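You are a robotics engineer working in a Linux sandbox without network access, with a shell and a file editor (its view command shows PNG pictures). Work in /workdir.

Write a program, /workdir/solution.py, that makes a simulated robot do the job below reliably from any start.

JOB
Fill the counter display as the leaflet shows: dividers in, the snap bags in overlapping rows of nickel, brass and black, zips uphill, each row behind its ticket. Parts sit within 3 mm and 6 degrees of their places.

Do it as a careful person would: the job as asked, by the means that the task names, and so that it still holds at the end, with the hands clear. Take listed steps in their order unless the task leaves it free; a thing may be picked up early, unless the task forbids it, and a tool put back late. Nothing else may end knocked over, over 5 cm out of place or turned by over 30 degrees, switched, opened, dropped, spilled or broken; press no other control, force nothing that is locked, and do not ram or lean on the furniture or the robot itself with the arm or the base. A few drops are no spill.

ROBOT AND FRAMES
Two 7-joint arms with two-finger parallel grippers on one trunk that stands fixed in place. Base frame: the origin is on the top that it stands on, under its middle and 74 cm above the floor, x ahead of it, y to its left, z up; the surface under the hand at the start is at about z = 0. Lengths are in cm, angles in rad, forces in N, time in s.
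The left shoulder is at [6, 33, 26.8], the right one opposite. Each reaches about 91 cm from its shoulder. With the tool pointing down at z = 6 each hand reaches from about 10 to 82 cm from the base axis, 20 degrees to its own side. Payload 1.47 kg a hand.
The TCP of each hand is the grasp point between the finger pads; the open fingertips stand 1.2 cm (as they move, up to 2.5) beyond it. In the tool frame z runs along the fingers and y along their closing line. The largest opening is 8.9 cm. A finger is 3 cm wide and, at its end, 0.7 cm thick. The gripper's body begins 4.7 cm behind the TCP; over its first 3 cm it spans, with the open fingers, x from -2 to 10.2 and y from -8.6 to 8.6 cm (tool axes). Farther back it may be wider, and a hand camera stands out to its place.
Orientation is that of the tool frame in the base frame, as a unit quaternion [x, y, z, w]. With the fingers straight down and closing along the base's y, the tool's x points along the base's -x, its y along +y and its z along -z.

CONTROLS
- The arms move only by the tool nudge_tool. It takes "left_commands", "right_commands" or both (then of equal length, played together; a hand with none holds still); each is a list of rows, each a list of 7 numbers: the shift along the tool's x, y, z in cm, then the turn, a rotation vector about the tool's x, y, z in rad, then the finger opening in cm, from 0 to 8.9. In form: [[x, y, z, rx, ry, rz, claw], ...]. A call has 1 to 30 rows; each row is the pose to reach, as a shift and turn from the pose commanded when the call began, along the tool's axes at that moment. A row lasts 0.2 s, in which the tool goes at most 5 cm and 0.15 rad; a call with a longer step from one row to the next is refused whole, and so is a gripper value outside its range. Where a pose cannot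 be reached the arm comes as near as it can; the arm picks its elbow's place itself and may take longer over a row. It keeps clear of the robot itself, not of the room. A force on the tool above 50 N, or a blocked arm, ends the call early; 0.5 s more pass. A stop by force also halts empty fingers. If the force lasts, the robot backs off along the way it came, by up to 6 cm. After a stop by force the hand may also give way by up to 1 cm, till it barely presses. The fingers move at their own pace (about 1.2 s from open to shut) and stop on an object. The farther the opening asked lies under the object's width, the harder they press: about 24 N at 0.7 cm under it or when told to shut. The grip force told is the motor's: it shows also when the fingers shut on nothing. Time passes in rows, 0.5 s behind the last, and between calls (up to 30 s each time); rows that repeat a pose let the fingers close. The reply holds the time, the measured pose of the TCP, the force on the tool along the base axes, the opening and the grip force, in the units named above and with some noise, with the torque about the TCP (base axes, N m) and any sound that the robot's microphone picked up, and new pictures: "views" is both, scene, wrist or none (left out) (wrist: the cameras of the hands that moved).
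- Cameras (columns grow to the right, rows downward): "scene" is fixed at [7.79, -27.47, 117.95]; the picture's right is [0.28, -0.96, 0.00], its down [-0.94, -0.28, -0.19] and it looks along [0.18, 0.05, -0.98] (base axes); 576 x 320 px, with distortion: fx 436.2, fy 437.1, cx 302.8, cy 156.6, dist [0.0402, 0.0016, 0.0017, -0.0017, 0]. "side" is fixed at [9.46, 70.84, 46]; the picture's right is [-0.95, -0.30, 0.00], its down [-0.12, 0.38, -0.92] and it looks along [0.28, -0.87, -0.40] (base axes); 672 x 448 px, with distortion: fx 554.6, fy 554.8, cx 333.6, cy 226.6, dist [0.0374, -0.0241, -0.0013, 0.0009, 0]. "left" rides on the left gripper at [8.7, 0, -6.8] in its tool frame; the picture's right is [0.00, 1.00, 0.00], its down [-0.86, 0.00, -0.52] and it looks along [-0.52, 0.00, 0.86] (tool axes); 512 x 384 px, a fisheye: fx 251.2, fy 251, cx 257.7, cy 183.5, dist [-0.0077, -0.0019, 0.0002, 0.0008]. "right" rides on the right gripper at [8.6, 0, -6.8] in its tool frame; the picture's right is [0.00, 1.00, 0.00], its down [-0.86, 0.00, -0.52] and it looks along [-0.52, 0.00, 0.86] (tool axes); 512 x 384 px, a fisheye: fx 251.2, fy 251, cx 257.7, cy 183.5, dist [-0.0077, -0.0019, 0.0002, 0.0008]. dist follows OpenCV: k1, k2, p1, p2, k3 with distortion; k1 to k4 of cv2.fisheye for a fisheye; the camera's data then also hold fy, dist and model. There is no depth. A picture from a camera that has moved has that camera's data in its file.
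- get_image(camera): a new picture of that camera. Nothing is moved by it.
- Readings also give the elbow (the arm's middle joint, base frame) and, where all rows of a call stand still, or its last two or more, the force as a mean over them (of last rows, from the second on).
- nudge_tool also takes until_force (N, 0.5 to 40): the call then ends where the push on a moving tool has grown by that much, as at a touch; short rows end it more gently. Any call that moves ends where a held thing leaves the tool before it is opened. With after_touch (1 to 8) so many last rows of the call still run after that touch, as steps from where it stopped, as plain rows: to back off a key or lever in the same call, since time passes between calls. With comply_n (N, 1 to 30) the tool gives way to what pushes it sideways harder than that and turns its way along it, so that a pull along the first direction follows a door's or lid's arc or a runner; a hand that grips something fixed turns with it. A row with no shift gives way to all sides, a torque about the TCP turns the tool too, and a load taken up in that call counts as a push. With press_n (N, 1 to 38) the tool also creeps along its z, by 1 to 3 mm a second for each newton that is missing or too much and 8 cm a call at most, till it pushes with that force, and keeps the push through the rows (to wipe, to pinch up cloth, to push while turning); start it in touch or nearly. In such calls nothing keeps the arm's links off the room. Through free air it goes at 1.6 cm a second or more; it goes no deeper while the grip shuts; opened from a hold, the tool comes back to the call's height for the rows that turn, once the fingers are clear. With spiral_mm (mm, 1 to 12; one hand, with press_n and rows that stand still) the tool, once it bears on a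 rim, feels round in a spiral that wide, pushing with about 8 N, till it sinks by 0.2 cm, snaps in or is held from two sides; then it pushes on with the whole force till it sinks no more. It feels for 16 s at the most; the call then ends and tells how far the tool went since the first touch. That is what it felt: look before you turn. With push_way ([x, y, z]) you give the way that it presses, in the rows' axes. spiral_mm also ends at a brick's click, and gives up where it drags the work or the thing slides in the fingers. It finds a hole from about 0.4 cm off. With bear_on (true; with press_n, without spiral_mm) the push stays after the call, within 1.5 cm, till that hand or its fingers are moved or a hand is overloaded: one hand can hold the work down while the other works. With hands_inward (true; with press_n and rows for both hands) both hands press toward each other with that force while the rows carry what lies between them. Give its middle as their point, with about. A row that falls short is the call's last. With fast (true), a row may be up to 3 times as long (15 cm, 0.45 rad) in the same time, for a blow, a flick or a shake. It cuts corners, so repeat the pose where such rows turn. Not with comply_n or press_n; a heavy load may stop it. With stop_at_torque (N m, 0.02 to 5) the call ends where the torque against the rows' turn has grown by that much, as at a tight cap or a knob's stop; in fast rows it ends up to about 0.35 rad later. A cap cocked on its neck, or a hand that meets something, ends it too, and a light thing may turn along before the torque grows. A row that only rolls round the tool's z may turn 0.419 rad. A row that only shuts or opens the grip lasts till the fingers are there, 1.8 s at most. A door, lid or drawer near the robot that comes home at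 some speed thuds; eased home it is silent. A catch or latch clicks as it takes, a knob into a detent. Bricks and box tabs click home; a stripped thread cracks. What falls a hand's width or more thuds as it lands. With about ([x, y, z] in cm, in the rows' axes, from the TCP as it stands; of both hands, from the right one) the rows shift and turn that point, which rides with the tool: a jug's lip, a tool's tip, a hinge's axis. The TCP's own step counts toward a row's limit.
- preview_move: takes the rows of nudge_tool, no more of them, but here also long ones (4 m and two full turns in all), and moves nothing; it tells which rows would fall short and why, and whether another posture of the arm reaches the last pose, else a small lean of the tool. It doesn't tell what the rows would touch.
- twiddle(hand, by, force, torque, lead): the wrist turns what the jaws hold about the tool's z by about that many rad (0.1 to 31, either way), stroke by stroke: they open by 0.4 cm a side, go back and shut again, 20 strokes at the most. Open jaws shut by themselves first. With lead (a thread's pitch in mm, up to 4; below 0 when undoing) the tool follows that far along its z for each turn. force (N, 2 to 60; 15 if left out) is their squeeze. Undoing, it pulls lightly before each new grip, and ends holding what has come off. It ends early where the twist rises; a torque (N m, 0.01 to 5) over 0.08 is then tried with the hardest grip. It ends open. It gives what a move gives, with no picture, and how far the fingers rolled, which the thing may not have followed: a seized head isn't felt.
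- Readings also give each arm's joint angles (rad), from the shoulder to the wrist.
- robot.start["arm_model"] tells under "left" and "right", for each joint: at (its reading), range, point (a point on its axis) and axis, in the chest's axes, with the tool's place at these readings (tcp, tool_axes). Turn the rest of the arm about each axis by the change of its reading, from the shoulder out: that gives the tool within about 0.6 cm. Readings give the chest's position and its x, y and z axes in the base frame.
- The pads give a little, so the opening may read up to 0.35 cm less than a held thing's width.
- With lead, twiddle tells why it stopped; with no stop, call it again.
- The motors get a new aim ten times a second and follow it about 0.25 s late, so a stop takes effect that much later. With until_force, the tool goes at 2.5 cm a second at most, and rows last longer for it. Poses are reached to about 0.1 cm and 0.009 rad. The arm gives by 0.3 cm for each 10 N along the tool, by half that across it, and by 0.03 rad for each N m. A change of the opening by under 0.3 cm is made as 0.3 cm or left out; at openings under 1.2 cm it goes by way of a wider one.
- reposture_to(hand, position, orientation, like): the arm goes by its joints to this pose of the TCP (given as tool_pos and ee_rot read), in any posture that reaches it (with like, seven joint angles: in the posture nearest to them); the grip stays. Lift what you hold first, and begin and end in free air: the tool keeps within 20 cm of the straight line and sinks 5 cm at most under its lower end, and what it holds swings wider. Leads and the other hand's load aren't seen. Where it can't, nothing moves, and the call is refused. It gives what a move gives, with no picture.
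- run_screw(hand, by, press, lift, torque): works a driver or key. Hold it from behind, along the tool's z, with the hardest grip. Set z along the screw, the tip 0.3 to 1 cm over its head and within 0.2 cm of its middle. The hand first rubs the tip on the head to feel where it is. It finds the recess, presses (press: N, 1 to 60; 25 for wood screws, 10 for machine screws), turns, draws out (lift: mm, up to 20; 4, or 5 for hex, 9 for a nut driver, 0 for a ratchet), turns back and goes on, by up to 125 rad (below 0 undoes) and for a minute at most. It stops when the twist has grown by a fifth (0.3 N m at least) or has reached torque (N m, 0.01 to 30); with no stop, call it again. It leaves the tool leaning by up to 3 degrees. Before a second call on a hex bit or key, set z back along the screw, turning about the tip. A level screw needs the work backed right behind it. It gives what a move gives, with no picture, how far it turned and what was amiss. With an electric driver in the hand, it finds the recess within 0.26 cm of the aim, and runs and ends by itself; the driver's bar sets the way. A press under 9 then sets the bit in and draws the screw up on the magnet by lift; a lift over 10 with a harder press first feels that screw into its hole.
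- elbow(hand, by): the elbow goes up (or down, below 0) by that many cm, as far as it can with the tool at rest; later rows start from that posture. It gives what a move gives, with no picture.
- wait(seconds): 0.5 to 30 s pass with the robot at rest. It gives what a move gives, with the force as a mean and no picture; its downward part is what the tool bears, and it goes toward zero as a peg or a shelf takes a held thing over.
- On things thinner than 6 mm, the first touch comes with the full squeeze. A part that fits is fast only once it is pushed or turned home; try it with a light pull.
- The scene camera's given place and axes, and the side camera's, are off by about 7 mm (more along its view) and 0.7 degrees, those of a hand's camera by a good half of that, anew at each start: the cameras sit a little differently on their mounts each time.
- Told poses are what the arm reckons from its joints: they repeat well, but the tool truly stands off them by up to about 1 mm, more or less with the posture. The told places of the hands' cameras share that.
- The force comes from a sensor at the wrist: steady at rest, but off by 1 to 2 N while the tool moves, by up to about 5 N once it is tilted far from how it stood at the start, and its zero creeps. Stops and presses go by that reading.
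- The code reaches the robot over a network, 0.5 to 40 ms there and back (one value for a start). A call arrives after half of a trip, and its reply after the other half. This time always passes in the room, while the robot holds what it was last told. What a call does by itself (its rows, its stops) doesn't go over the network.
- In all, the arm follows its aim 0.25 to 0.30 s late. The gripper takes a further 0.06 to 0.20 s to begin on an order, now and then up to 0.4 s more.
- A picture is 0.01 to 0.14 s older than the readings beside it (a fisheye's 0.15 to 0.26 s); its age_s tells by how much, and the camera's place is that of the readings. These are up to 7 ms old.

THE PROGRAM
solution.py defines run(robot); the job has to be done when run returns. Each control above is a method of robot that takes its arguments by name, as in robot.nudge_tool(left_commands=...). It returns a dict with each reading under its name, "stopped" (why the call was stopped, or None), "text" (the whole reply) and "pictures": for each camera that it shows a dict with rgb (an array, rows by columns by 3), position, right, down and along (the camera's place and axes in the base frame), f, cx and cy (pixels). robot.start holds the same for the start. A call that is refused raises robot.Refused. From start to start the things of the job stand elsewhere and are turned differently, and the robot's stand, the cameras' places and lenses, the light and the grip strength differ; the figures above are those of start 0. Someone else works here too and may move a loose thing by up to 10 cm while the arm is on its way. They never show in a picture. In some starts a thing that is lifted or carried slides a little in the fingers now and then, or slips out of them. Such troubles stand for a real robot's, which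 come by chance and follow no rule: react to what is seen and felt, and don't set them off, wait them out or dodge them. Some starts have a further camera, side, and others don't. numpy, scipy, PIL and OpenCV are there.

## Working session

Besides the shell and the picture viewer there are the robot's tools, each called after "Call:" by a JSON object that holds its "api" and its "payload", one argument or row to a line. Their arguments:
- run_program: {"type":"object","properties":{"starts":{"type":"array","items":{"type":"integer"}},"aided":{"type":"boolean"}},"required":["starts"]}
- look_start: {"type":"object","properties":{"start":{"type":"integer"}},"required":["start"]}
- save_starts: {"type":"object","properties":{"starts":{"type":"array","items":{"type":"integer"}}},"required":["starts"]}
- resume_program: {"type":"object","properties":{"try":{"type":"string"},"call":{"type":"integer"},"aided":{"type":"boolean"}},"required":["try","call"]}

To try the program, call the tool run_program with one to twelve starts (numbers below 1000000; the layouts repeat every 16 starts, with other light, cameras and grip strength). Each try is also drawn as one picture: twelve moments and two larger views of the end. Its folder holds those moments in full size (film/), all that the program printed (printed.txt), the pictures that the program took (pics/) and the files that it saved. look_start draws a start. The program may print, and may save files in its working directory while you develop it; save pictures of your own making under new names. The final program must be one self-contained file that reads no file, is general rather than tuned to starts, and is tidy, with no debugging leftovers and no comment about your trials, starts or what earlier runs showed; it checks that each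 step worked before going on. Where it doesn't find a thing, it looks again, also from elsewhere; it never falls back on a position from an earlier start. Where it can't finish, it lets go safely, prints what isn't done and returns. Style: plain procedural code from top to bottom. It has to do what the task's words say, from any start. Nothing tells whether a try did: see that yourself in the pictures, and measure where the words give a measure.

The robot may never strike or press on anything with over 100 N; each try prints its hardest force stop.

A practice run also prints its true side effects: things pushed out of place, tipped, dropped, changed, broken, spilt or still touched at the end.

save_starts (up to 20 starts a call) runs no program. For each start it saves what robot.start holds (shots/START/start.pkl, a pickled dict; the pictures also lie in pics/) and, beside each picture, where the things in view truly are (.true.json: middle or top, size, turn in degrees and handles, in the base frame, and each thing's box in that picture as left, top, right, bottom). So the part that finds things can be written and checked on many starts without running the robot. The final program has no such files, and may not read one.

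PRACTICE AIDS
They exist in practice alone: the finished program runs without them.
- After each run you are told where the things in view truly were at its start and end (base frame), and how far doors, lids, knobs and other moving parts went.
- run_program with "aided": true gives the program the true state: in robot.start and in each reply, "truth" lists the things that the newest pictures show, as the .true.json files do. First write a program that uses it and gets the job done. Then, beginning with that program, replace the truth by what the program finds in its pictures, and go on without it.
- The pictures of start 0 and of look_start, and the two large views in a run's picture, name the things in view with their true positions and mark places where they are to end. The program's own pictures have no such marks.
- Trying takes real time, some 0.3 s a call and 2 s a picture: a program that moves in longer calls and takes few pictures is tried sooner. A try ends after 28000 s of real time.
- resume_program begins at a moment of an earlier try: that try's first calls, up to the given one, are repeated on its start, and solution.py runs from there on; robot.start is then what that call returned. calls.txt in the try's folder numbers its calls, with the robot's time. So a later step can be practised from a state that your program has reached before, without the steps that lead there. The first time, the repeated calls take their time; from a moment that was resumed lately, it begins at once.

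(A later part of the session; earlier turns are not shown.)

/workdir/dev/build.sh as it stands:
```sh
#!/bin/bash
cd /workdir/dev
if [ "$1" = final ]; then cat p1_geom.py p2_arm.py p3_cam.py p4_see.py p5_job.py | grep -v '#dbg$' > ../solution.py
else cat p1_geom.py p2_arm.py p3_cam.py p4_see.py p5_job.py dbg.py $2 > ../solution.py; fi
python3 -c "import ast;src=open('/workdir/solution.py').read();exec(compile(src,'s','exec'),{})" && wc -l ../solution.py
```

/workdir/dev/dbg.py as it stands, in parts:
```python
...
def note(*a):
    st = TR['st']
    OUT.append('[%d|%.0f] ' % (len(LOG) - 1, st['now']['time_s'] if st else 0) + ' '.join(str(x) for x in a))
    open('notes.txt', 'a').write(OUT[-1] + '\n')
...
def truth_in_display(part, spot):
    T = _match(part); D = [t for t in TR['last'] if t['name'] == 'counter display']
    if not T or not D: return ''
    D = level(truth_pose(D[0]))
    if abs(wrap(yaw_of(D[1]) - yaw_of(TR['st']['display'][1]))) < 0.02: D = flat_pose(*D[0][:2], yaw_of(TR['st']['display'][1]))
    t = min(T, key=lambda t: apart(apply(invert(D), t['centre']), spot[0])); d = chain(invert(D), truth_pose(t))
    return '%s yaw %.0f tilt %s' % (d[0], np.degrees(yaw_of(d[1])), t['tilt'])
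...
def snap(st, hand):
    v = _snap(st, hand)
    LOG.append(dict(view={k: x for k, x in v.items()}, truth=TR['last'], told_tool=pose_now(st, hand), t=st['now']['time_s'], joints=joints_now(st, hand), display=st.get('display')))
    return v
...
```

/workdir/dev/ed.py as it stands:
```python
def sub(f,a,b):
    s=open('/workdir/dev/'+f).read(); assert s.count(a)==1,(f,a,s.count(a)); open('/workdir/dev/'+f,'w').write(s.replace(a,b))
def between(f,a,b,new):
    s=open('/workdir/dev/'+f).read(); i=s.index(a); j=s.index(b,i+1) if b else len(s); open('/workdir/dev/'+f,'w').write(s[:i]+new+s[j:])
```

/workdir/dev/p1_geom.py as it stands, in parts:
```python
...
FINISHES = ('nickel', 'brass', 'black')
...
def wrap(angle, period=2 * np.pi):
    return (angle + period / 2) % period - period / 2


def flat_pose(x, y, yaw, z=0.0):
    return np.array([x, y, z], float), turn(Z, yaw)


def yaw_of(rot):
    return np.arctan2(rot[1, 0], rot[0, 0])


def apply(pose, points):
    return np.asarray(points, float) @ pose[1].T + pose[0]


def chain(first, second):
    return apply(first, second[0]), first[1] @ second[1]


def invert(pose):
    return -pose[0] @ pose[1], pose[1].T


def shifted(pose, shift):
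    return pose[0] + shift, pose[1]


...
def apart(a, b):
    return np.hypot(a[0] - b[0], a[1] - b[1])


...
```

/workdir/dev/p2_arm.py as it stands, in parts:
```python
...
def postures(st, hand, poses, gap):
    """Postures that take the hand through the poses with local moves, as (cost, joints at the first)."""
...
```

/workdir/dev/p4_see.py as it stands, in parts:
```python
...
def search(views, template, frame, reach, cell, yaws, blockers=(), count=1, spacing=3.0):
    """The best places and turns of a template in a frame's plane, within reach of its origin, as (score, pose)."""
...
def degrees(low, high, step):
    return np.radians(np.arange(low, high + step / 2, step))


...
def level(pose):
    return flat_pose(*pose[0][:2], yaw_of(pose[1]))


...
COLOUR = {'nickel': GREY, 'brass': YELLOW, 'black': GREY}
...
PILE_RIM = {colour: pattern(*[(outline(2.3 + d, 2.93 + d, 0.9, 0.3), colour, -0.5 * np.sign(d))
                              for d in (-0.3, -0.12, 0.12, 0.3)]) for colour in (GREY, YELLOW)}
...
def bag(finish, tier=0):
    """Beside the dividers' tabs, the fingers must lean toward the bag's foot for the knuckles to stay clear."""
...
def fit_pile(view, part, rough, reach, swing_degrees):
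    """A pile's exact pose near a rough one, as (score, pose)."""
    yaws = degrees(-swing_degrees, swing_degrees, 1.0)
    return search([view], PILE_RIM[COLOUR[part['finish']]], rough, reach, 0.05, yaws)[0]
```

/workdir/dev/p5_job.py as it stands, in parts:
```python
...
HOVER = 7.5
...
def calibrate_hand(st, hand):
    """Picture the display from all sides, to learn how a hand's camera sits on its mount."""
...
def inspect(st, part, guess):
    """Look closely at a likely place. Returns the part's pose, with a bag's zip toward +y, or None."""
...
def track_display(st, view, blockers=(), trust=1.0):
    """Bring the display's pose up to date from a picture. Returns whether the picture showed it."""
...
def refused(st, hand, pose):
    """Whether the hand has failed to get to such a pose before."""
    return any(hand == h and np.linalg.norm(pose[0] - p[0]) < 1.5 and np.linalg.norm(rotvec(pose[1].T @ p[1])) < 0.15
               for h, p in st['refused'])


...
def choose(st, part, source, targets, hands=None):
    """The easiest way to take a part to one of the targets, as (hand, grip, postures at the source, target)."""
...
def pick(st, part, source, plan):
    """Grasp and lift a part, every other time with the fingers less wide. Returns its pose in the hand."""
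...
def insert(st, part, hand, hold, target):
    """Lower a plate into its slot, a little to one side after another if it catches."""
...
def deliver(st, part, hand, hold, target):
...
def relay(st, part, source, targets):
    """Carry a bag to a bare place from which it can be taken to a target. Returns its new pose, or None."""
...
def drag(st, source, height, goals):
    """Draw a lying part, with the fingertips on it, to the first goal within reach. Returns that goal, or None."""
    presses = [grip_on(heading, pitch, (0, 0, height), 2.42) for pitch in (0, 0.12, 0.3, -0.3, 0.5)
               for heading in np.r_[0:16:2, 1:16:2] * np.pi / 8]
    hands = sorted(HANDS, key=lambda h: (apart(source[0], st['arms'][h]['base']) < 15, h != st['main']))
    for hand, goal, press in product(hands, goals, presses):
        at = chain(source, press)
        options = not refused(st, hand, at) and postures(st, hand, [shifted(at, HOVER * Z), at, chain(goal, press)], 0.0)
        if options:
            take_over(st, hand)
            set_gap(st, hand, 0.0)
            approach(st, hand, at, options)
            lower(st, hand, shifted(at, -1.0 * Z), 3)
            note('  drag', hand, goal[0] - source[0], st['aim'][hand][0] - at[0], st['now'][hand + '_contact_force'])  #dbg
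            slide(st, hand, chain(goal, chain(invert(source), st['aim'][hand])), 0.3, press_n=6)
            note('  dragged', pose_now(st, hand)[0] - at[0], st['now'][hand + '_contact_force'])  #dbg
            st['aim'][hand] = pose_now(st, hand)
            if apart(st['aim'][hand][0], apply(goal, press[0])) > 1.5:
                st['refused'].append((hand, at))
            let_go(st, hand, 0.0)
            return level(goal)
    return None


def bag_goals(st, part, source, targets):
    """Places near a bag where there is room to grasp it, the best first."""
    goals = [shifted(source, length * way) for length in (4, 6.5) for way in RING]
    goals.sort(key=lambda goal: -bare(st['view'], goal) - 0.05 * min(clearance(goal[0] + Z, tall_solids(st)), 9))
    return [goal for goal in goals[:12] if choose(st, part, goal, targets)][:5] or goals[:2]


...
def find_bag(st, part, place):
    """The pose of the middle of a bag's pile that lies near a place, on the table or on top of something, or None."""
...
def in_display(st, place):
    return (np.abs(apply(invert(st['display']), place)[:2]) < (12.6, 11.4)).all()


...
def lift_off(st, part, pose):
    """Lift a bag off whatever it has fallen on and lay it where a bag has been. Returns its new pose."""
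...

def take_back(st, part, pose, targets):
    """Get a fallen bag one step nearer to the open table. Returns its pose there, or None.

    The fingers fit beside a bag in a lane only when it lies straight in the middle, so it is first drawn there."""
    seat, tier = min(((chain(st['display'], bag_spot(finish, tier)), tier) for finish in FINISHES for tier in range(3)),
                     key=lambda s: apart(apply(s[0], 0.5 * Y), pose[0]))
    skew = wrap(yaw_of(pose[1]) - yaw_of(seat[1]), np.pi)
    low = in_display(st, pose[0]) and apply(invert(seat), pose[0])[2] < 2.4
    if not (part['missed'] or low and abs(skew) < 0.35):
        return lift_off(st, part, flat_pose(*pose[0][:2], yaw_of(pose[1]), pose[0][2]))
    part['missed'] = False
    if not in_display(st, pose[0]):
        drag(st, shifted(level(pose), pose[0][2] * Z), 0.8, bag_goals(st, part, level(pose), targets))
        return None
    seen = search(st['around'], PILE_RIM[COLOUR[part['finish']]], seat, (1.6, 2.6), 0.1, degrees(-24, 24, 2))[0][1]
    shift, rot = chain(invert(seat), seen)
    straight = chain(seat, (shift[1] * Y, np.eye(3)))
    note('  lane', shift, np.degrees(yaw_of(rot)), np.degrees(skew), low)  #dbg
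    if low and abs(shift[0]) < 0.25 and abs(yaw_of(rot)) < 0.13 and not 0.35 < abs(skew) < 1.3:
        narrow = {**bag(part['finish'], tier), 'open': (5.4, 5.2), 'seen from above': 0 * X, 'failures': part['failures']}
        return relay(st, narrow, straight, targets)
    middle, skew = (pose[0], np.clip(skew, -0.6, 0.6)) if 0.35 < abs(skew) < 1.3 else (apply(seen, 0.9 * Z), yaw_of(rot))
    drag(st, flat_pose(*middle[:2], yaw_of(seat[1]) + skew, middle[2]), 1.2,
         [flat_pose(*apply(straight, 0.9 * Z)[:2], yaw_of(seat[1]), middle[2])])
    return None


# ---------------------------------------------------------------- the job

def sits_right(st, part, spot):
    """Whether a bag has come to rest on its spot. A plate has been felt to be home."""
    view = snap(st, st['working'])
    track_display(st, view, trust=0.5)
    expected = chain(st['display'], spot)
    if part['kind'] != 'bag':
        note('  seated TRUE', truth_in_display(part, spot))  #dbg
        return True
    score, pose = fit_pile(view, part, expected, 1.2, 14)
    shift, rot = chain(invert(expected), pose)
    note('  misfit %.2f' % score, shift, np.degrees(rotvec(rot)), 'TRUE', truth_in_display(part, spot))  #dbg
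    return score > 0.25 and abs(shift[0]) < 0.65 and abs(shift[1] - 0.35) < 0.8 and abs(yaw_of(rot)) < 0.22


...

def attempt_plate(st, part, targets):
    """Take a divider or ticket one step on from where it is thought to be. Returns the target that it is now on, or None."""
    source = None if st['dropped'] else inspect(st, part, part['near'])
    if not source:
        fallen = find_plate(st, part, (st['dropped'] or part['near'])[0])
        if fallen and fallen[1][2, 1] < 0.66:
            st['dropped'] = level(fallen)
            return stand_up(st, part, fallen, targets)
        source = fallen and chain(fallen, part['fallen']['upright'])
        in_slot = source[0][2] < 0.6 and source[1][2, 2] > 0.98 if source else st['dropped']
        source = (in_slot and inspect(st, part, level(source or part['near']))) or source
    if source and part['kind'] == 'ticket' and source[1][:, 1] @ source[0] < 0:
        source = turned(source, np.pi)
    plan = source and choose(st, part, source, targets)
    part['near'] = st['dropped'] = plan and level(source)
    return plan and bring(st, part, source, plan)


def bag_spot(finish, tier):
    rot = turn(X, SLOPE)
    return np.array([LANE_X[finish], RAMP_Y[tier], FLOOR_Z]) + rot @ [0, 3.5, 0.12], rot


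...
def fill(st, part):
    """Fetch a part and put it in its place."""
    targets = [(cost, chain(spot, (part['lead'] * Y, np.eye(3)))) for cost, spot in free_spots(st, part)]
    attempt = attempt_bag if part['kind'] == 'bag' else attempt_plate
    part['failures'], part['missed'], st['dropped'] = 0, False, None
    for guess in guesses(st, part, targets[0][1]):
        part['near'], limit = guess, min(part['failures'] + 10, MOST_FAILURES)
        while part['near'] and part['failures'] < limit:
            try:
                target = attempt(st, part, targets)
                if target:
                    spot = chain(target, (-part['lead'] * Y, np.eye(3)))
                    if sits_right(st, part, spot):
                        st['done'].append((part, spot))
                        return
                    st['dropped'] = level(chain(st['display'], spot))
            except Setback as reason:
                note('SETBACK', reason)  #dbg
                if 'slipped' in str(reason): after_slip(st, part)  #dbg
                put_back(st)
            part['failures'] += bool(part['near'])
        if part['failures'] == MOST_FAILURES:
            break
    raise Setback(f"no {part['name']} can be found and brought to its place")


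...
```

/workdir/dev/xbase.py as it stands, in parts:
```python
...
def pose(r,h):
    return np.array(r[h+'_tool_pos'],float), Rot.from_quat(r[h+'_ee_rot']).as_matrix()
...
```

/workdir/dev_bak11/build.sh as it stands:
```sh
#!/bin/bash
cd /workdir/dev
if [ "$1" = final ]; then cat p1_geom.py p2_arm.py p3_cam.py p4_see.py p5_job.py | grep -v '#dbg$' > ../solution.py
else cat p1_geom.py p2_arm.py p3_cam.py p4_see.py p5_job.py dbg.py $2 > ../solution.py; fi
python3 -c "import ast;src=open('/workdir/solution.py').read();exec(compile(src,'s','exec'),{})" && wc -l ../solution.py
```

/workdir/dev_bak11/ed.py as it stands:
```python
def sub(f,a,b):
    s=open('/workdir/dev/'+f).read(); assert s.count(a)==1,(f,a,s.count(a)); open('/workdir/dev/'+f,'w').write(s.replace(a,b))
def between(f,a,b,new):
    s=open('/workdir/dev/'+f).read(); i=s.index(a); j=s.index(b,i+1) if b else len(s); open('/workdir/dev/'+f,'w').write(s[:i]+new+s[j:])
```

```bash
cd /workdir/dev; cat > e34.py <<'E'
from ed import *
between('p5_job.py', 'def take_back(st, part, pose, targets):', '# ---------------------------------------------------------------- the job', '''def take_back(st, part, pose, targets):
    """Get a fallen bag one step nearer to the open table. Returns its pose there, or None.

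    The fingers fit beside a bag in a lane only when it lies straight in the middle, so it is first drawn there."""
    seat, tier = min(((chain(st['display'], bag_spot(finish, tier)), tier) for finish in FINISHES for tier in range(3)),
                     key=lambda s: apart(apply(s[0], 0.5 * Y), pose[0]))
    skew = wrap(yaw_of(pose[1]) - yaw_of(seat[1]), np.pi)
    low = in_display(st, pose[0]) and apply(invert(seat), pose[0])[2] < 2.4
    if not (part['missed'] or low and abs(skew) < 0.35):
        return lift_off(st, part, flat_pose(*pose[0][:2], yaw_of(pose[1]), pose[0][2]))
    part['missed'] = False
    if not in_display(st, pose[0]):
        drag(st, shifted(level(pose), pose[0][2] * Z), 0.8, bag_goals(st, part, level(pose), targets))
        return None
    seen = in_lane(st, part, seat)[1]
    shift, rot = chain(invert(seat), seen)
    straight = chain(seat, (shift[1] * Y, np.eye(3)))
    note('  lane', shift, np.degrees(yaw_of(rot)), np.degrees(skew), low)  #dbg
    if low and abs(shift[0]) < 0.25 and abs(yaw_of(rot)) < 0.13 and not 0.35 < abs(skew) < 1.3:
        narrow = {**bag(part['finish'], tier), 'open': (5.4, 5.2), 'seen from above': 0 * X, 'failures': part['failures']}
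        return relay(st, narrow, straight, targets)
    middle, skew = (pose[0], np.clip(skew, -0.6, 0.6)) if 0.35 < abs(skew) < 1.3 else (apply(seen, 0.9 * Z), yaw_of(rot))
    drag(st, flat_pose(*middle[:2], yaw_of(seat[1]) + skew, middle[2]), 1.2,
         [flat_pose(*apply(straight, 0.9 * Z)[:2], yaw_of(seat[1]), middle[2])])
    return None


''')
sub('p5_job.py', 'def take_back(st, part, pose, targets):', '''def in_lane(st, part, seat):
    """A bag's pose near a seat in the display, from the pictures around it, as (score, pose)."""
    return search(st['around'], PILE_RIM[COLOUR[part['finish']]], seat, (1.6, 2.6), 0.1, degrees(-24, 24, 2))[0]


def take_back(st, part, pose, targets):''')
between('p5_job.py', 'def sits_right(st, part, spot):', 'def attempt_plate', '''def sits_right(seat, score, pose, leeway):
    """Whether a bag rests on its seat. With its zip downhill, the pile would lie farther up."""
    shift, rot = chain(invert(seat), pose)
    note('  misfit %.2f' % score, shift, np.degrees(yaw_of(rot)).round(), leeway)  #dbg
    return score > 0.25 and abs(shift[0]) < leeway and abs(shift[1] - 0.35) < 0.8 and abs(yaw_of(rot)) < 0.36 * leeway


def bring(st, part, source, plan):
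    """Carry a part to its target. Returns that target, or None if the part hasn't come to rest there."""
    hand, target = plan[0], plan[3]
    if hand not in st['calibrated']:
        calibrate_hand(st, hand)
    note(part['name'], 'at', source[0], 'plan', plan[0], plan[1][1][:, 2], plan[2][0][1])  #dbg
    deliver(st, part, hand, pick(st, part, source, plan), target)
    view = snap(st, hand)
    track_display(st, view, trust=0.5)
    note('  TRUE', truth_in_display(part, spot_of(part, target)))  #dbg
    seat = chain(st['display'], spot_of(part, target))
    if part['kind'] == 'bag' and not sits_right(seat, *fit_pile(view, part, seat, 1.2, 14), 0.65):
        st['dropped'] = level(seat)
        return None
    return target


def attempt_bag(st, part, targets):
    """Take a bag one step on from where it is thought to be. Returns the target that it is now on, or None."""
    fallen = st['dropped'] and find_bag(st, part, st['dropped'][0])
    on_table = not fallen or fallen[0][2] < 1.7 and not in_display(st, fallen[0])
    source = on_table and inspect(st, part, level(fallen or part['near']))
    if fallen and not source:
        seat = chain(st['display'], spot_of(part, targets[0][1]))
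        if np.linalg.norm(fallen[0] - apply(seat, [0, 0.35, 0.9])) < 1.3 and sits_right(seat, *in_lane(st, part, seat), 0.25):
            return targets[0][1]
        st['dropped'] = level(fallen)
        place = take_back(st, part, fallen, targets)
        if place:
            part['near'], st['dropped'] = place, None
        return None
    part['near'], st['dropped'] = source, None
    plan = source and choose(st, part, source, targets)
    if plan and part['failures'] % 4 != 3:
        return bring(st, part, source, plan)
    if source:
        part['near'] = ((not plan and relay(st, part, source, targets))
                        or drag(st, source, 1.7, bag_goals(st, part, source, targets)))
    return None


''')
sub('p5_job.py', '''                    spot = chain(target, (-part['lead'] * Y, np.eye(3)))
                    if sits_right(st, part, spot):
                        st['done'].append((part, spot))
                        return
                    st['dropped'] = level(chain(st['display'], spot))
''', '''                    st['done'].append((part, spot_of(part, target)))
                    return
''')
sub('p5_job.py', 'def sits_right(seat', '''def spot_of(part, target):
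    """Where a part comes to rest; a bag is let go a little uphill of that."""
    return chain(target, (-part['lead'] * Y, np.eye(3)))


def sits_right(seat''')
sub('p5_job.py', '''    for hand, goal, press in product(hands, goals, presses):
        at = chain(source, press)
        options = not refused(st, hand, at) and postures(st, hand, [shifted(at, HOVER * Z), at, chain(goal, press)], 0.0)
''', '''    for ahead, hand, goal, press in product((0, 1.7), hands, goals, presses):
        way = ahead * (goal[0] - source[0]) / max(apart(goal[0], source[0]), 1.7)
        at, end = shifted(chain(source, press), way), shifted(chain(goal, press), way)
        options = not refused(st, hand, at) and postures(st, hand, [shifted(at, HOVER * Z), at, end], 0.0)
''')
sub('p5_job.py', "apart(st['aim'][hand][0], apply(goal, press[0])) > 1.5", "apart(st['aim'][hand][0], end[0]) > 1.5")
E
python e34.py; ./build.sh dev; python -c "
import sys; sys.path.insert(0,'/workdir'); import solution"; grep -n "^def hidden" -A14 p*.py | cut -d- -f3- | head -20; grep -n "st\['stand'\]" p*.py | cut -c1-150
```

```text
1957 ../solution.py
p1_geom.py:112:def hidden(eye, points, solids):
    """Which points have one of the solids between them and the eye."""
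    way = eye - points
    reach = np.linalg.norm(way, axis=-1)
    way = way / reach[..., None]
    out = np.zeros(points.shape[:-1], bool)
    for s in solids:
        rate = way @ s[:, :3].T
        rate = np.where(np.abs(rate) < 1e-9, 1e-9, rate)
        t = -(points @ s[:, :3].T + s[:, 3]) / rate
        enter = np.maximum(np.where(rate < 0, t, -1e9).max(-1), 0)
        leave = np.minimum(np.where(rate > 0, t, 1e9).min(-1), reach)
        out |= leave > enter + 0.06
    return out

p2_arm.py:104:    return st['stand'] + st['tall']
p4_see.py:258:    pose, share, count = fit([view], guess, DISPLAY_EDGES, reaches, slack, [*st['stand'], *blockers],
p5_job.py:103:    found = [(score + outward * apart(pose[0], base) - 0.12 * (clearance(pose[0] + Z, st['stand'][:2]) < 8), pose)
p5_job.py:315:        if clearance(apply(over, hand_points(0.0)), st['stand']) < 0.5:
p5_job.py:862:    st['stand'] = stand_solids(st)
```

Call:
{"api": "run_program", "payload": {
  "starts": [45,103,108,3,55,61,102,104],
  "aided": true
}}

```text
start 45: the program ran to its end; ended at 612 s after 465 calls; force stops 0; side effects: none; picture: runs/045_start45/film.png
truly, at the start (base frame, cm): counter display middle [26.7, -21.3, 2.3], turned -95.0 degrees; nickel snap bag middle [22.8, -1.0, 0.9], turned -108.0 degrees; nickel snap bag middle [44.9, 9.7, 0.9], turned -84.0 degrees; nickel snap bag middle [13.3, -57.6, 0.9], turned -110.0 degrees; brass snap bag middle [23.8, 17.5, 0.9], turned -121.0 degrees; brass snap bag middle [34.4, 2.2, 0.9], turned 173.0 degrees; brass snap bag middle [20.5, -39.5, 0.9], turned -82.0 degrees; black snap bag middle [11.0, 5.5, 0.9], turned -76.0 degrees; black snap bag middle [40.2, 17.8, 0.9], turned -90.0 degrees; black snap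 bag middle [20.2, -47.6, 0.9], turned -86.0 degrees; row divider middle [40.7, -49.1, 2.7], turned -5.0 degrees; row divider middle [44.3, -49.4, 2.7], turned -5.0 degrees; nickel ticket middle [33.5, -55.8, 2.2], turned -90.0 degrees; brass ticket middle [33.5, -40.2, 2.2], turned -90.0 degrees; black ticket middle [33.5, -48.0, 2.2], turned -90.0 degrees; counter display leaflet middle [62.9, -26.7, 13.3], turned -97.0 degrees
truly, at the end (base frame, cm): counter display middle [26.7, -21.3, 2.3], turned -95.0 degrees; nickel snap bag middle [28.2, -13.1, 3.2], turned -95.0 degrees; nickel snap bag middle [34.0, -13.6, 3.2], turned -95.0 degrees; nickel snap bag middle [22.4, -12.7, 3.2], turned -95.0 degrees; brass snap bag middle [27.5, -21.4, 3.2], turned -95.0 degrees; brass snap bag middle [33.3, -21.8, 3.2], turned -95.0 degrees; brass snap bag middle [21.7, -21.0, 3.2], turned -95.0 degrees; black snap bag middle [21.0, -29.1, 3.2], turned -95.0 degrees; black snap bag middle [32.6, -30.1, 3.2], turned -95.0 degrees; black snap bag middle [26.8, -29.6, 3.2], turned -95.0 degrees; row divider middle [28.0, -17.3, 2.9], turned 85.0 degrees; row divider middle [27.3, -25.5, 2.9], turned 85.0 degrees; nickel ticket middle [16.9, -12.2, 2.4], turned -95.0 degrees; brass ticket middle [16.3, -20.4, 2.4], turned -95.0 degrees; black ticket middle [15.6, -28.6, 2.4], turned -95.0 degrees; cloth fence middle [14.5, 83.0, 0.5], turned -90.0 degrees
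real 1117 s, 79 pictures, 14 done

start 103: the program ran to its end; ended at 598 s after 456 calls; force stops 0; side effects: none; picture: runs/045_start103/film.png
truly, at the start (base frame, cm): counter display middle [31.5, -18.4, 2.3], turned -83.0 degrees; nickel snap bag middle [20.8, 0.6, 0.9], turned -92.0 degrees; nickel snap bag middle [38.6, 7.9, 0.9], turned -91.0 degrees; nickel snap bag middle [12.9, -48.0, 0.9], turned -82.0 degrees; brass snap bag middle [13.8, 17.1, 0.9], turned -112.0 degrees; brass snap bag middle [31.6, 0.6, 0.9], turned -97.0 degrees; brass snap bag middle [19.6, -39.0, 0.9], turned 96.0 degrees; black snap bag middle [19.6, 7.8, 0.9], turned -91.0 degrees; black snap bag middle [35.1, 15.1, 0.9], turned -92.0 degrees; black snap bag middle [23.8, -50.0, 0.9], turned -87.0 degrees; row divider middle [39.0, -48.0, 2.7], turned 0.0 degrees; row divider middle [42.6, -48.0, 2.7], turned 0.0 degrees; nickel ticket middle [33.5, -55.8, 2.2], turned -90.0 degrees; brass ticket middle [33.5, -40.2, 2.2], turned -90.0 degrees; black ticket middle [33.5, -48.0, 2.2], turned -90.0 degrees; white snap cap middle [27.8, -72.6, 0.9], turned -90.0 degrees
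truly, at the end (base frame, cm): counter display middle [31.5, -18.4, 2.3], turned -84.0 degrees; nickel snap bag middle [31.3, -10.1, 3.2], turned -84.0 degrees; nickel snap bag middle [37.1, -9.5, 3.2], turned -84.0 degrees; nickel snap bag middle [25.6, -10.8, 3.2], turned -84.0 degrees; brass snap bag middle [32.2, -18.3, 3.2], turned -84.0 degrees; brass snap bag middle [38.0, -17.7, 3.2], turned -84.0 degrees; brass snap bag middle [26.5, -19.0, 3.2], turned -84.0 degrees; black snap bag middle [33.2, -26.5, 3.2], turned -84.0 degrees; black snap bag middle [38.9, -25.7, 3.2], turned -84.0 degrees; black snap bag middle [27.4, -27.1, 3.2], turned -84.0 degrees; row divider middle [32.9, -22.4, 2.9], turned 96.0 degrees; row divider middle [31.9, -14.3, 2.9], turned 96.0 degrees; nickel ticket middle [20.1, -11.4, 2.4], turned -84.0 degrees; brass ticket middle [21.1, -19.6, 2.4], turned -84.0 degrees; black ticket middle [22.0, -27.7, 2.4], turned -84.0 degrees; cloth fence middle [14.5, 83.0, 0.5], turned -90.0 degrees
real 1086 s, 74 pictures, 14 done

start 108: the program ran to its end; ended at 908 s after 687 calls; force stops 0; side effects: none; picture: runs/045_start108/film.png
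truly, at the start (base frame, cm): counter display middle [39.0, -17.7, 2.3], turned 87.0 degrees; nickel snap bag middle [14.9, -10.9, 0.9], turned -65.0 degrees; nickel snap bag middle [35.8, 7.8, 0.9], turned -96.0 degrees; nickel snap bag middle [16.4, -59.0, 0.9], turned -111.0 degrees; brass snap bag middle [22.8, 18.9, 0.9], turned -68.0 degrees; brass snap bag middle [31.9, -0.1, 0.9], turned -84.0 degrees; brass snap bag middle [19.0, -31.6, 0.9], turned 68.0 degrees; black snap bag middle [17.5, 4.2, 0.9], turned -73.0 degrees; black snap bag middle [41.5, 16.9, 0.9], turned -64.0 degrees; black snap bag middle [23.6, -44.9, 0.9], turned -97.0 degrees; row divider middle [41.6, -49.3, 2.7], turned -6.0 degrees; row divider middle [45.2, -49.7, 2.7], turned -6.0 degrees; nickel ticket middle [33.5, -55.8, 2.2], turned -90.0 degrees; brass ticket middle [33.5, -40.2, 2.2], turned -90.0 degrees; black ticket middle [33.5, -48.0, 2.2], turned -90.0 degrees; counter display leaflet middle [64.8, -20.3, 13.3], turned -83.0 degrees
truly, at the end (base frame, cm): counter display middle [38.6, -17.8, 2.3], turned 86.0 degrees; nickel snap bag middle [43.1, -26.4, 3.2], turned 86.0 degrees; nickel snap bag middle [31.5, -25.4, 3.2], turned 86.0 degrees; nickel snap bag middle [37.3, -25.9, 3.2], turned 86.0 degrees; brass snap bag middle [32.1, -17.3, 3.2], turned 86.0 degrees; brass snap bag middle [37.9, -17.7, 3.2], turned 86.0 degrees; brass snap bag middle [43.7, -18.1, 3.2], turned 86.0 degrees; black snap bag middle [38.5, -9.6, 3.2], turned 86.0 degrees; black snap bag middle [32.7, -9.1, 3.2], turned 86.0 degrees; black snap bag middle [44.3, -10.0, 3.2], turned 86.0 degrees; row divider middle [37.5, -21.8, 2.9], turned 86.0 degrees; row divider middle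 [38.1, -13.6, 2.9], turned 86.0 degrees; nickel ticket middle [48.5, -26.7, 2.4], turned 86.0 degrees; brass ticket middle [49.1, -18.6, 2.4], turned -94.0 degrees; black ticket middle [49.7, -10.4, 2.4], turned 86.0 degrees; cloth fence middle [14.5, 83.0, 0.5], turned -90.0 degrees
real 1672 s, 96 pictures, 14 done

start 3: the program ran to its end; ended at 708 s after 533 calls; force stops 0; side effects: none; picture: runs/045_start3/film.png
truly, at the start (base frame, cm): counter display middle [27.7, 55.5, 2.3], turned -99.0 degrees; nickel snap bag middle [19.0, 75.0, 0.9], turned -78.0 degrees; nickel snap bag middle [33.1, 82.4, 0.9], turned -85.0 degrees; nickel snap bag middle [5.1, 20.9, 0.9], turned 91.0 degrees; brass snap bag middle [11.8, 93.4, 0.9], turned -132.0 degrees; brass snap bag middle [34.1, 74.3, 0.9], turned -97.0 degrees; brass snap bag middle [19.8, 35.7, 0.9], turned -95.0 degrees; black snap bag middle [15.1, 83.0, 0.9], turned -94.0 degrees; black snap bag middle [41.9, 91.4, 0.9], turned 102.0 degrees; black snap bag middle [18.0, 26.2, 0.9], turned -106.0 degrees; row divider middle [35.4, 25.5, 2.7], turned 7.0 degrees; row divider middle [39.0, 26.0, 2.7], turned 7.0 degrees; nickel ticket middle [28.5, 19.2, 2.2], turned -90.0 degrees; brass ticket middle [28.5, 34.8, 2.2], turned -90.0 degrees; black ticket middle [28.5, 27.0, 2.2], turned -90.0 degrees; black snap cap middle [33.2, 2.4, 0.9], turned -90.0 degrees
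truly, at the end (base frame, cm): counter display middle [27.8, 55.5, 2.3], turned -99.0 degrees; nickel snap bag middle [29.9, 63.6, 3.2], turned -99.0 degrees; nickel snap bag middle [35.6, 62.7, 3.2], turned -99.0 degrees; nickel snap bag middle [24.1, 64.4, 3.2], turned -99.0 degrees; brass snap bag middle [34.2, 54.5, 3.2], turned -99.0 degrees; brass snap bag middle [28.5, 55.5, 3.2], turned -99.0 degrees; brass snap bag middle [22.8, 56.3, 3.2], turned -99.0 degrees; black snap bag middle [27.2, 47.3, 3.2], turned -99.0 degrees; black snap bag middle [32.9, 46.4, 3.2], turned -99.0 degrees; black snap bag middle [21.5, 48.2, 3.2], turned -99.0 degrees; row divider middle [28.0, 51.3, 2.9], turned 81.0 degrees; row divider middle [29.3, 59.4, 2.9], turned 81.0 degrees; nickel ticket middle [18.7, 65.3, 2.4], turned -99.0 degrees; brass ticket middle [17.4, 57.3, 2.4], turned -99.0 degrees; black ticket middle [16.1, 49.1, 2.4], turned -99.0 degrees
real 1286 s, 82 pictures, 14 done

start 55: the program ran to its end; ended at 620 s after 470 calls; force stops 0; side effects: none; picture: runs/045_start55/film.png
truly, at the start (base frame, cm): counter display middle [31.5, -18.4, 2.3], turned -83.0 degrees; nickel snap bag middle [20.8, 0.6, 0.9], turned -92.0 degrees; nickel snap bag middle [38.6, 7.9, 0.9], turned -91.0 degrees; nickel snap bag middle [12.9, -48.0, 0.9], turned -82.0 degrees; brass snap bag middle [13.8, 17.1, 0.9], turned -112.0 degrees; brass snap bag middle [31.6, 0.6, 0.9], turned -97.0 degrees; brass snap bag middle [19.6, -39.0, 0.9], turned 96.0 degrees; black snap bag middle [19.6, 7.8, 0.9], turned -91.0 degrees; black snap bag middle [35.1, 15.1, 0.9], turned -92.0 degrees; black snap bag middle [23.8, -50.0, 0.9], turned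 -87.0 degrees; row divider middle [39.0, -48.0, 2.7], turned 0.0 degrees; row divider middle [42.6, -48.0, 2.7], turned 0.0 degrees; nickel ticket middle [33.5, -55.8, 2.2], turned -90.0 degrees; brass ticket middle [33.5, -40.2, 2.2], turned -90.0 degrees; black ticket middle [33.5, -48.0, 2.2], turned -90.0 degrees; counter display leaflet middle [57.1, -22.3, 13.3], turned -86.0 degrees
truly, at the end (base frame, cm): counter display middle [31.5, -18.4, 2.3], turned -83.0 degrees; nickel snap bag middle [31.3, -10.1, 3.2], turned -83.0 degrees; nickel snap bag middle [37.1, -9.4, 3.2], turned -83.0 degrees; nickel snap bag middle [25.5, -10.8, 3.2], turned -83.0 degrees; brass snap bag middle [32.2, -18.3, 3.2], turned -83.0 degrees; brass snap bag middle [38.0, -17.6, 3.2], turned -83.0 degrees; brass snap bag middle [26.5, -19.0, 3.2], turned -83.0 degrees; black snap bag middle [33.2, -26.5, 3.2], turned -83.0 degrees; black snap bag middle [38.9, -25.9, 3.2], turned -83.0 degrees; black snap bag middle [27.4, -27.2, 3.2], turned -83.0 degrees; row divider middle [32.0, -14.2, 2.9], turned 97.0 degrees; row divider middle [32.9, -22.4, 2.9], turned 97.0 degrees; nickel ticket middle [20.1, -11.4, 2.4], turned -83.0 degrees; brass ticket middle [21.1, -19.6, 2.4], turned -83.0 degrees; black ticket middle [22.0, -27.8, 2.4], turned -83.0 degrees; cloth fence middle [14.5, 83.0, 0.5], turned -90.0 degrees
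real 1075 s, 76 pictures, 14 done

start 61: the program ran to its end; ended at 780 s after 591 calls; force stops 0; side effects: none; picture: runs/045_start61/film.png
truly, at the start (base frame, cm): counter display middle [26.7, -21.3, 2.3], turned -95.0 degrees; nickel snap bag middle [22.8, -1.0, 0.9], turned -108.0 degrees; nickel snap bag middle [44.9, 9.7, 0.9], turned -84.0 degrees; nickel snap bag middle [13.3, -57.6, 0.9], turned -110.0 degrees; brass snap bag middle [23.8, 17.5, 0.9], turned -121.0 degrees; brass snap bag middle [34.4, 2.2, 0.9], turned 173.0 degrees; brass snap bag middle [20.5, -39.5, 0.9], turned -82.0 degrees; black snap bag middle [11.0, 5.5, 0.9], turned -76.0 degrees; black snap bag middle [40.2, 17.8, 0.9], turned -90.0 degrees; black snap bag middle [20.2, -47.6, 0.9], turned -86.0 degrees; row divider middle [40.7, -49.1, 2.7], turned -5.0 degrees; row divider middle [44.3, -49.4, 2.7], turned -5.0 degrees; nickel ticket middle [33.5, -55.8, 2.2], turned -90.0 degrees; brass ticket middle [33.5, -40.2, 2.2], turned -90.0 degrees; black ticket middle [33.5, -48.0, 2.2], turned -90.0 degrees; ticket rest middle [33.5, -48.0, 0.8], turned -90.0 degrees
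truly, at the end (base frame, cm): counter display middle [26.7, -21.3, 2.3], turned -95.0 degrees; nickel snap bag middle [28.1, -13.2, 3.2], turned -95.0 degrees; nickel snap bag middle [33.9, -13.6, 3.2], turned -95.0 degrees; nickel snap bag middle [22.3, -12.7, 3.2], turned -95.0 degrees; brass snap bag middle [27.5, -21.4, 3.2], turned -95.0 degrees; brass snap bag middle [33.2, -21.8, 3.2], turned -95.0 degrees; brass snap bag middle [21.7, -20.9, 3.2], turned -95.0 degrees; black snap bag middle [21.0, -29.1, 3.2], turned -95.0 degrees; black snap bag middle [32.6, -30.0, 3.2], turned -95.0 degrees; black snap bag middle [26.8, -29.5, 3.2], turned -95.0 degrees; row divider middle [28.0, -17.3, 2.9], turned 85.0 degrees; row divider middle [27.3, -25.5, 2.9], turned 85.0 degrees; nickel ticket middle [33.5, -55.8, 2.2], turned -91.0 degrees; brass ticket middle [16.2, -20.5, 2.4], turned -95.0 degrees; black ticket middle [12.8, -28.3, 0.1], turned -94.0 degrees; white snap cap middle [27.8, -72.6, 0.9], turned -90.0 degrees
Not finished: no black ticket can be found and brought to its place
Not in place: black ticket, nickel ticket
real 1379 s, 130 pictures, 12 done

start 102: the program ran to its end; ended at 667 s after 482 calls; force stops 0; side effects: none; picture: runs/045_start102/film.png
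truly, at the start (base frame, cm): counter display middle [32.9, -18.0, 2.3], turned -89.0 degrees; nickel snap bag middle [12.1, -11.5, 0.9], turned -72.0 degrees; nickel snap bag middle [48.7, 1.6, 0.9], turned -103.0 degrees; nickel snap bag middle [16.7, -58.6, 0.9], turned -109.0 degrees; brass snap bag middle [12.7, 14.5, 0.9], turned 160.0 degrees; brass snap bag middle [36.4, 4.3, 0.9], turned -95.0 degrees; brass snap bag middle [17.5, -37.6, 0.9], turned 161.0 degrees; black snap bag middle [13.3, 3.2, 0.9], turned -85.0 degrees; black snap bag middle [28.0, 19.9, 0.9], turned -95.0 degrees; black snap bag middle [17.0, -48.2, 0.9], turned -105.0 degrees; row divider middle [42.6, -48.2, 2.7], turned -12.0 degrees; row divider middle [46.1, -48.9, 2.7], turned -12.0 degrees; nickel ticket middle [32.4, -56.8, 2.2], turned -90.0 degrees; brass ticket middle [32.5, -41.2, 2.2], turned -90.0 degrees; black ticket middle [32.4, -49.0, 2.2], turned -90.0 degrees; white snap cap middle [27.8, -72.6, 0.9], turned -90.0 degrees
truly, at the end (base frame, cm): counter display middle [32.9, -18.0, 2.3], turned -89.0 degrees; nickel snap bag middle [27.8, -9.9, 3.2], turned -89.0 degrees; nickel snap bag middle [39.4, -9.7, 3.2], turned -89.0 degrees; nickel snap bag middle [33.6, -9.8, 3.2], turned -89.0 degrees; brass snap bag middle [33.7, -18.0, 3.2], turned -89.0 degrees; brass snap bag middle [39.5, -17.9, 3.2], turned -89.0 degrees; brass snap bag middle [27.9, -18.1, 3.2], turned -89.0 degrees; black snap bag middle [33.7, -26.3, 3.2], turned -89.0 degrees; black snap bag middle [39.5, -26.3, 3.2], turned -89.0 degrees; black snap bag middle [28.0, -26.4, 3.2], turned -89.0 degrees; row divider middle [33.9, -22.1, 2.9], turned 90.0 degrees; row divider middle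 [33.8, -14.0, 2.9], turned 90.0 degrees; nickel ticket middle [22.4, -9.9, 2.4], turned -89.0 degrees; brass ticket middle [22.4, -18.1, 2.4], turned -89.0 degrees; black ticket middle [22.5, -26.3, 2.4], turned -89.0 degrees; cloth fence middle [14.5, 83.0, 0.5], turned -90.0 degrees
real 1156 s, 77 pictures, 14 done

start 104: the program ran to its end; ended at 578 s after 443 calls; force stops 0; side effects: none; picture: runs/045_start104/film.png
truly, at the start (base frame, cm): counter display middle [36.7, -20.9, 2.3], turned -91.0 degrees; nickel snap bag middle [18.3, -1.3, 0.9], turned -85.0 degrees; nickel snap bag middle [40.8, 8.6, 0.9], turned -74.0 degrees; nickel snap bag middle [18.6, -57.1, 0.9], turned -85.0 degrees; brass snap bag middle [14.1, 18.1, 0.9], turned -65.0 degrees; brass snap bag middle [37.5, -2.7, 0.9], turned -85.0 degrees; brass snap bag middle [17.8, -30.7, 0.9], turned -91.0 degrees; black snap bag middle [25.5, 10.3, 0.9], turned -96.0 degrees; black snap bag middle [43.3, 19.3, 0.9], turned -114.0 degrees; black snap bag middle [24.4, -48.3, 0.9], turned -117.0 degrees; row divider middle [43.3, -49.6, 2.7], turned -23.0 degrees; row divider middle [46.7, -51.0, 2.7], turned -23.0 degrees; nickel ticket middle [33.5, -55.8, 2.2], turned -90.0 degrees; brass ticket middle [33.5, -40.2, 2.2], turned -90.0 degrees; black ticket middle [33.5, -48.0, 2.2], turned -90.0 degrees; counter display leaflet middle [66.8, -24.2, 13.3], turned -92.0 degrees
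truly, at the end (base frame, cm): counter display middle [36.8, -20.8, 2.3], turned -91.0 degrees; nickel snap bag middle [37.7, -12.5, 3.2], turned -91.0 degrees; nickel snap bag middle [43.5, -12.7, 3.2], turned -91.0 degrees; nickel snap bag middle [31.9, -12.5, 3.2], turned -91.0 degrees; brass snap bag middle [37.5, -20.8, 3.2], turned -91.0 degrees; brass snap bag middle [43.3, -20.9, 3.2], turned -91.0 degrees; brass snap bag middle [31.7, -20.7, 3.2], turned -91.0 degrees; black snap bag middle [37.3, -29.1, 3.2], turned -91.0 degrees; black snap bag middle [43.1, -29.1, 3.2], turned -91.0 degrees; black snap bag middle [31.5, -28.9, 3.2], turned -91.0 degrees; row divider middle [37.7, -16.8, 2.9], turned 89.0 degrees; row divider middle [37.6, -25.0, 2.9], turned 89.0 degrees; nickel ticket middle [26.4, -12.4, 2.4], turned -91.0 degrees; brass ticket middle [26.3, -20.6, 2.4], turned -91.0 degrees; black ticket middle [26.1, -28.9, 2.4], turned -91.0 degrees; cloth fence middle [14.5, 83.0, 0.5], turned -90.0 degrees
real 984 s, 71 pictures, 14 done
```

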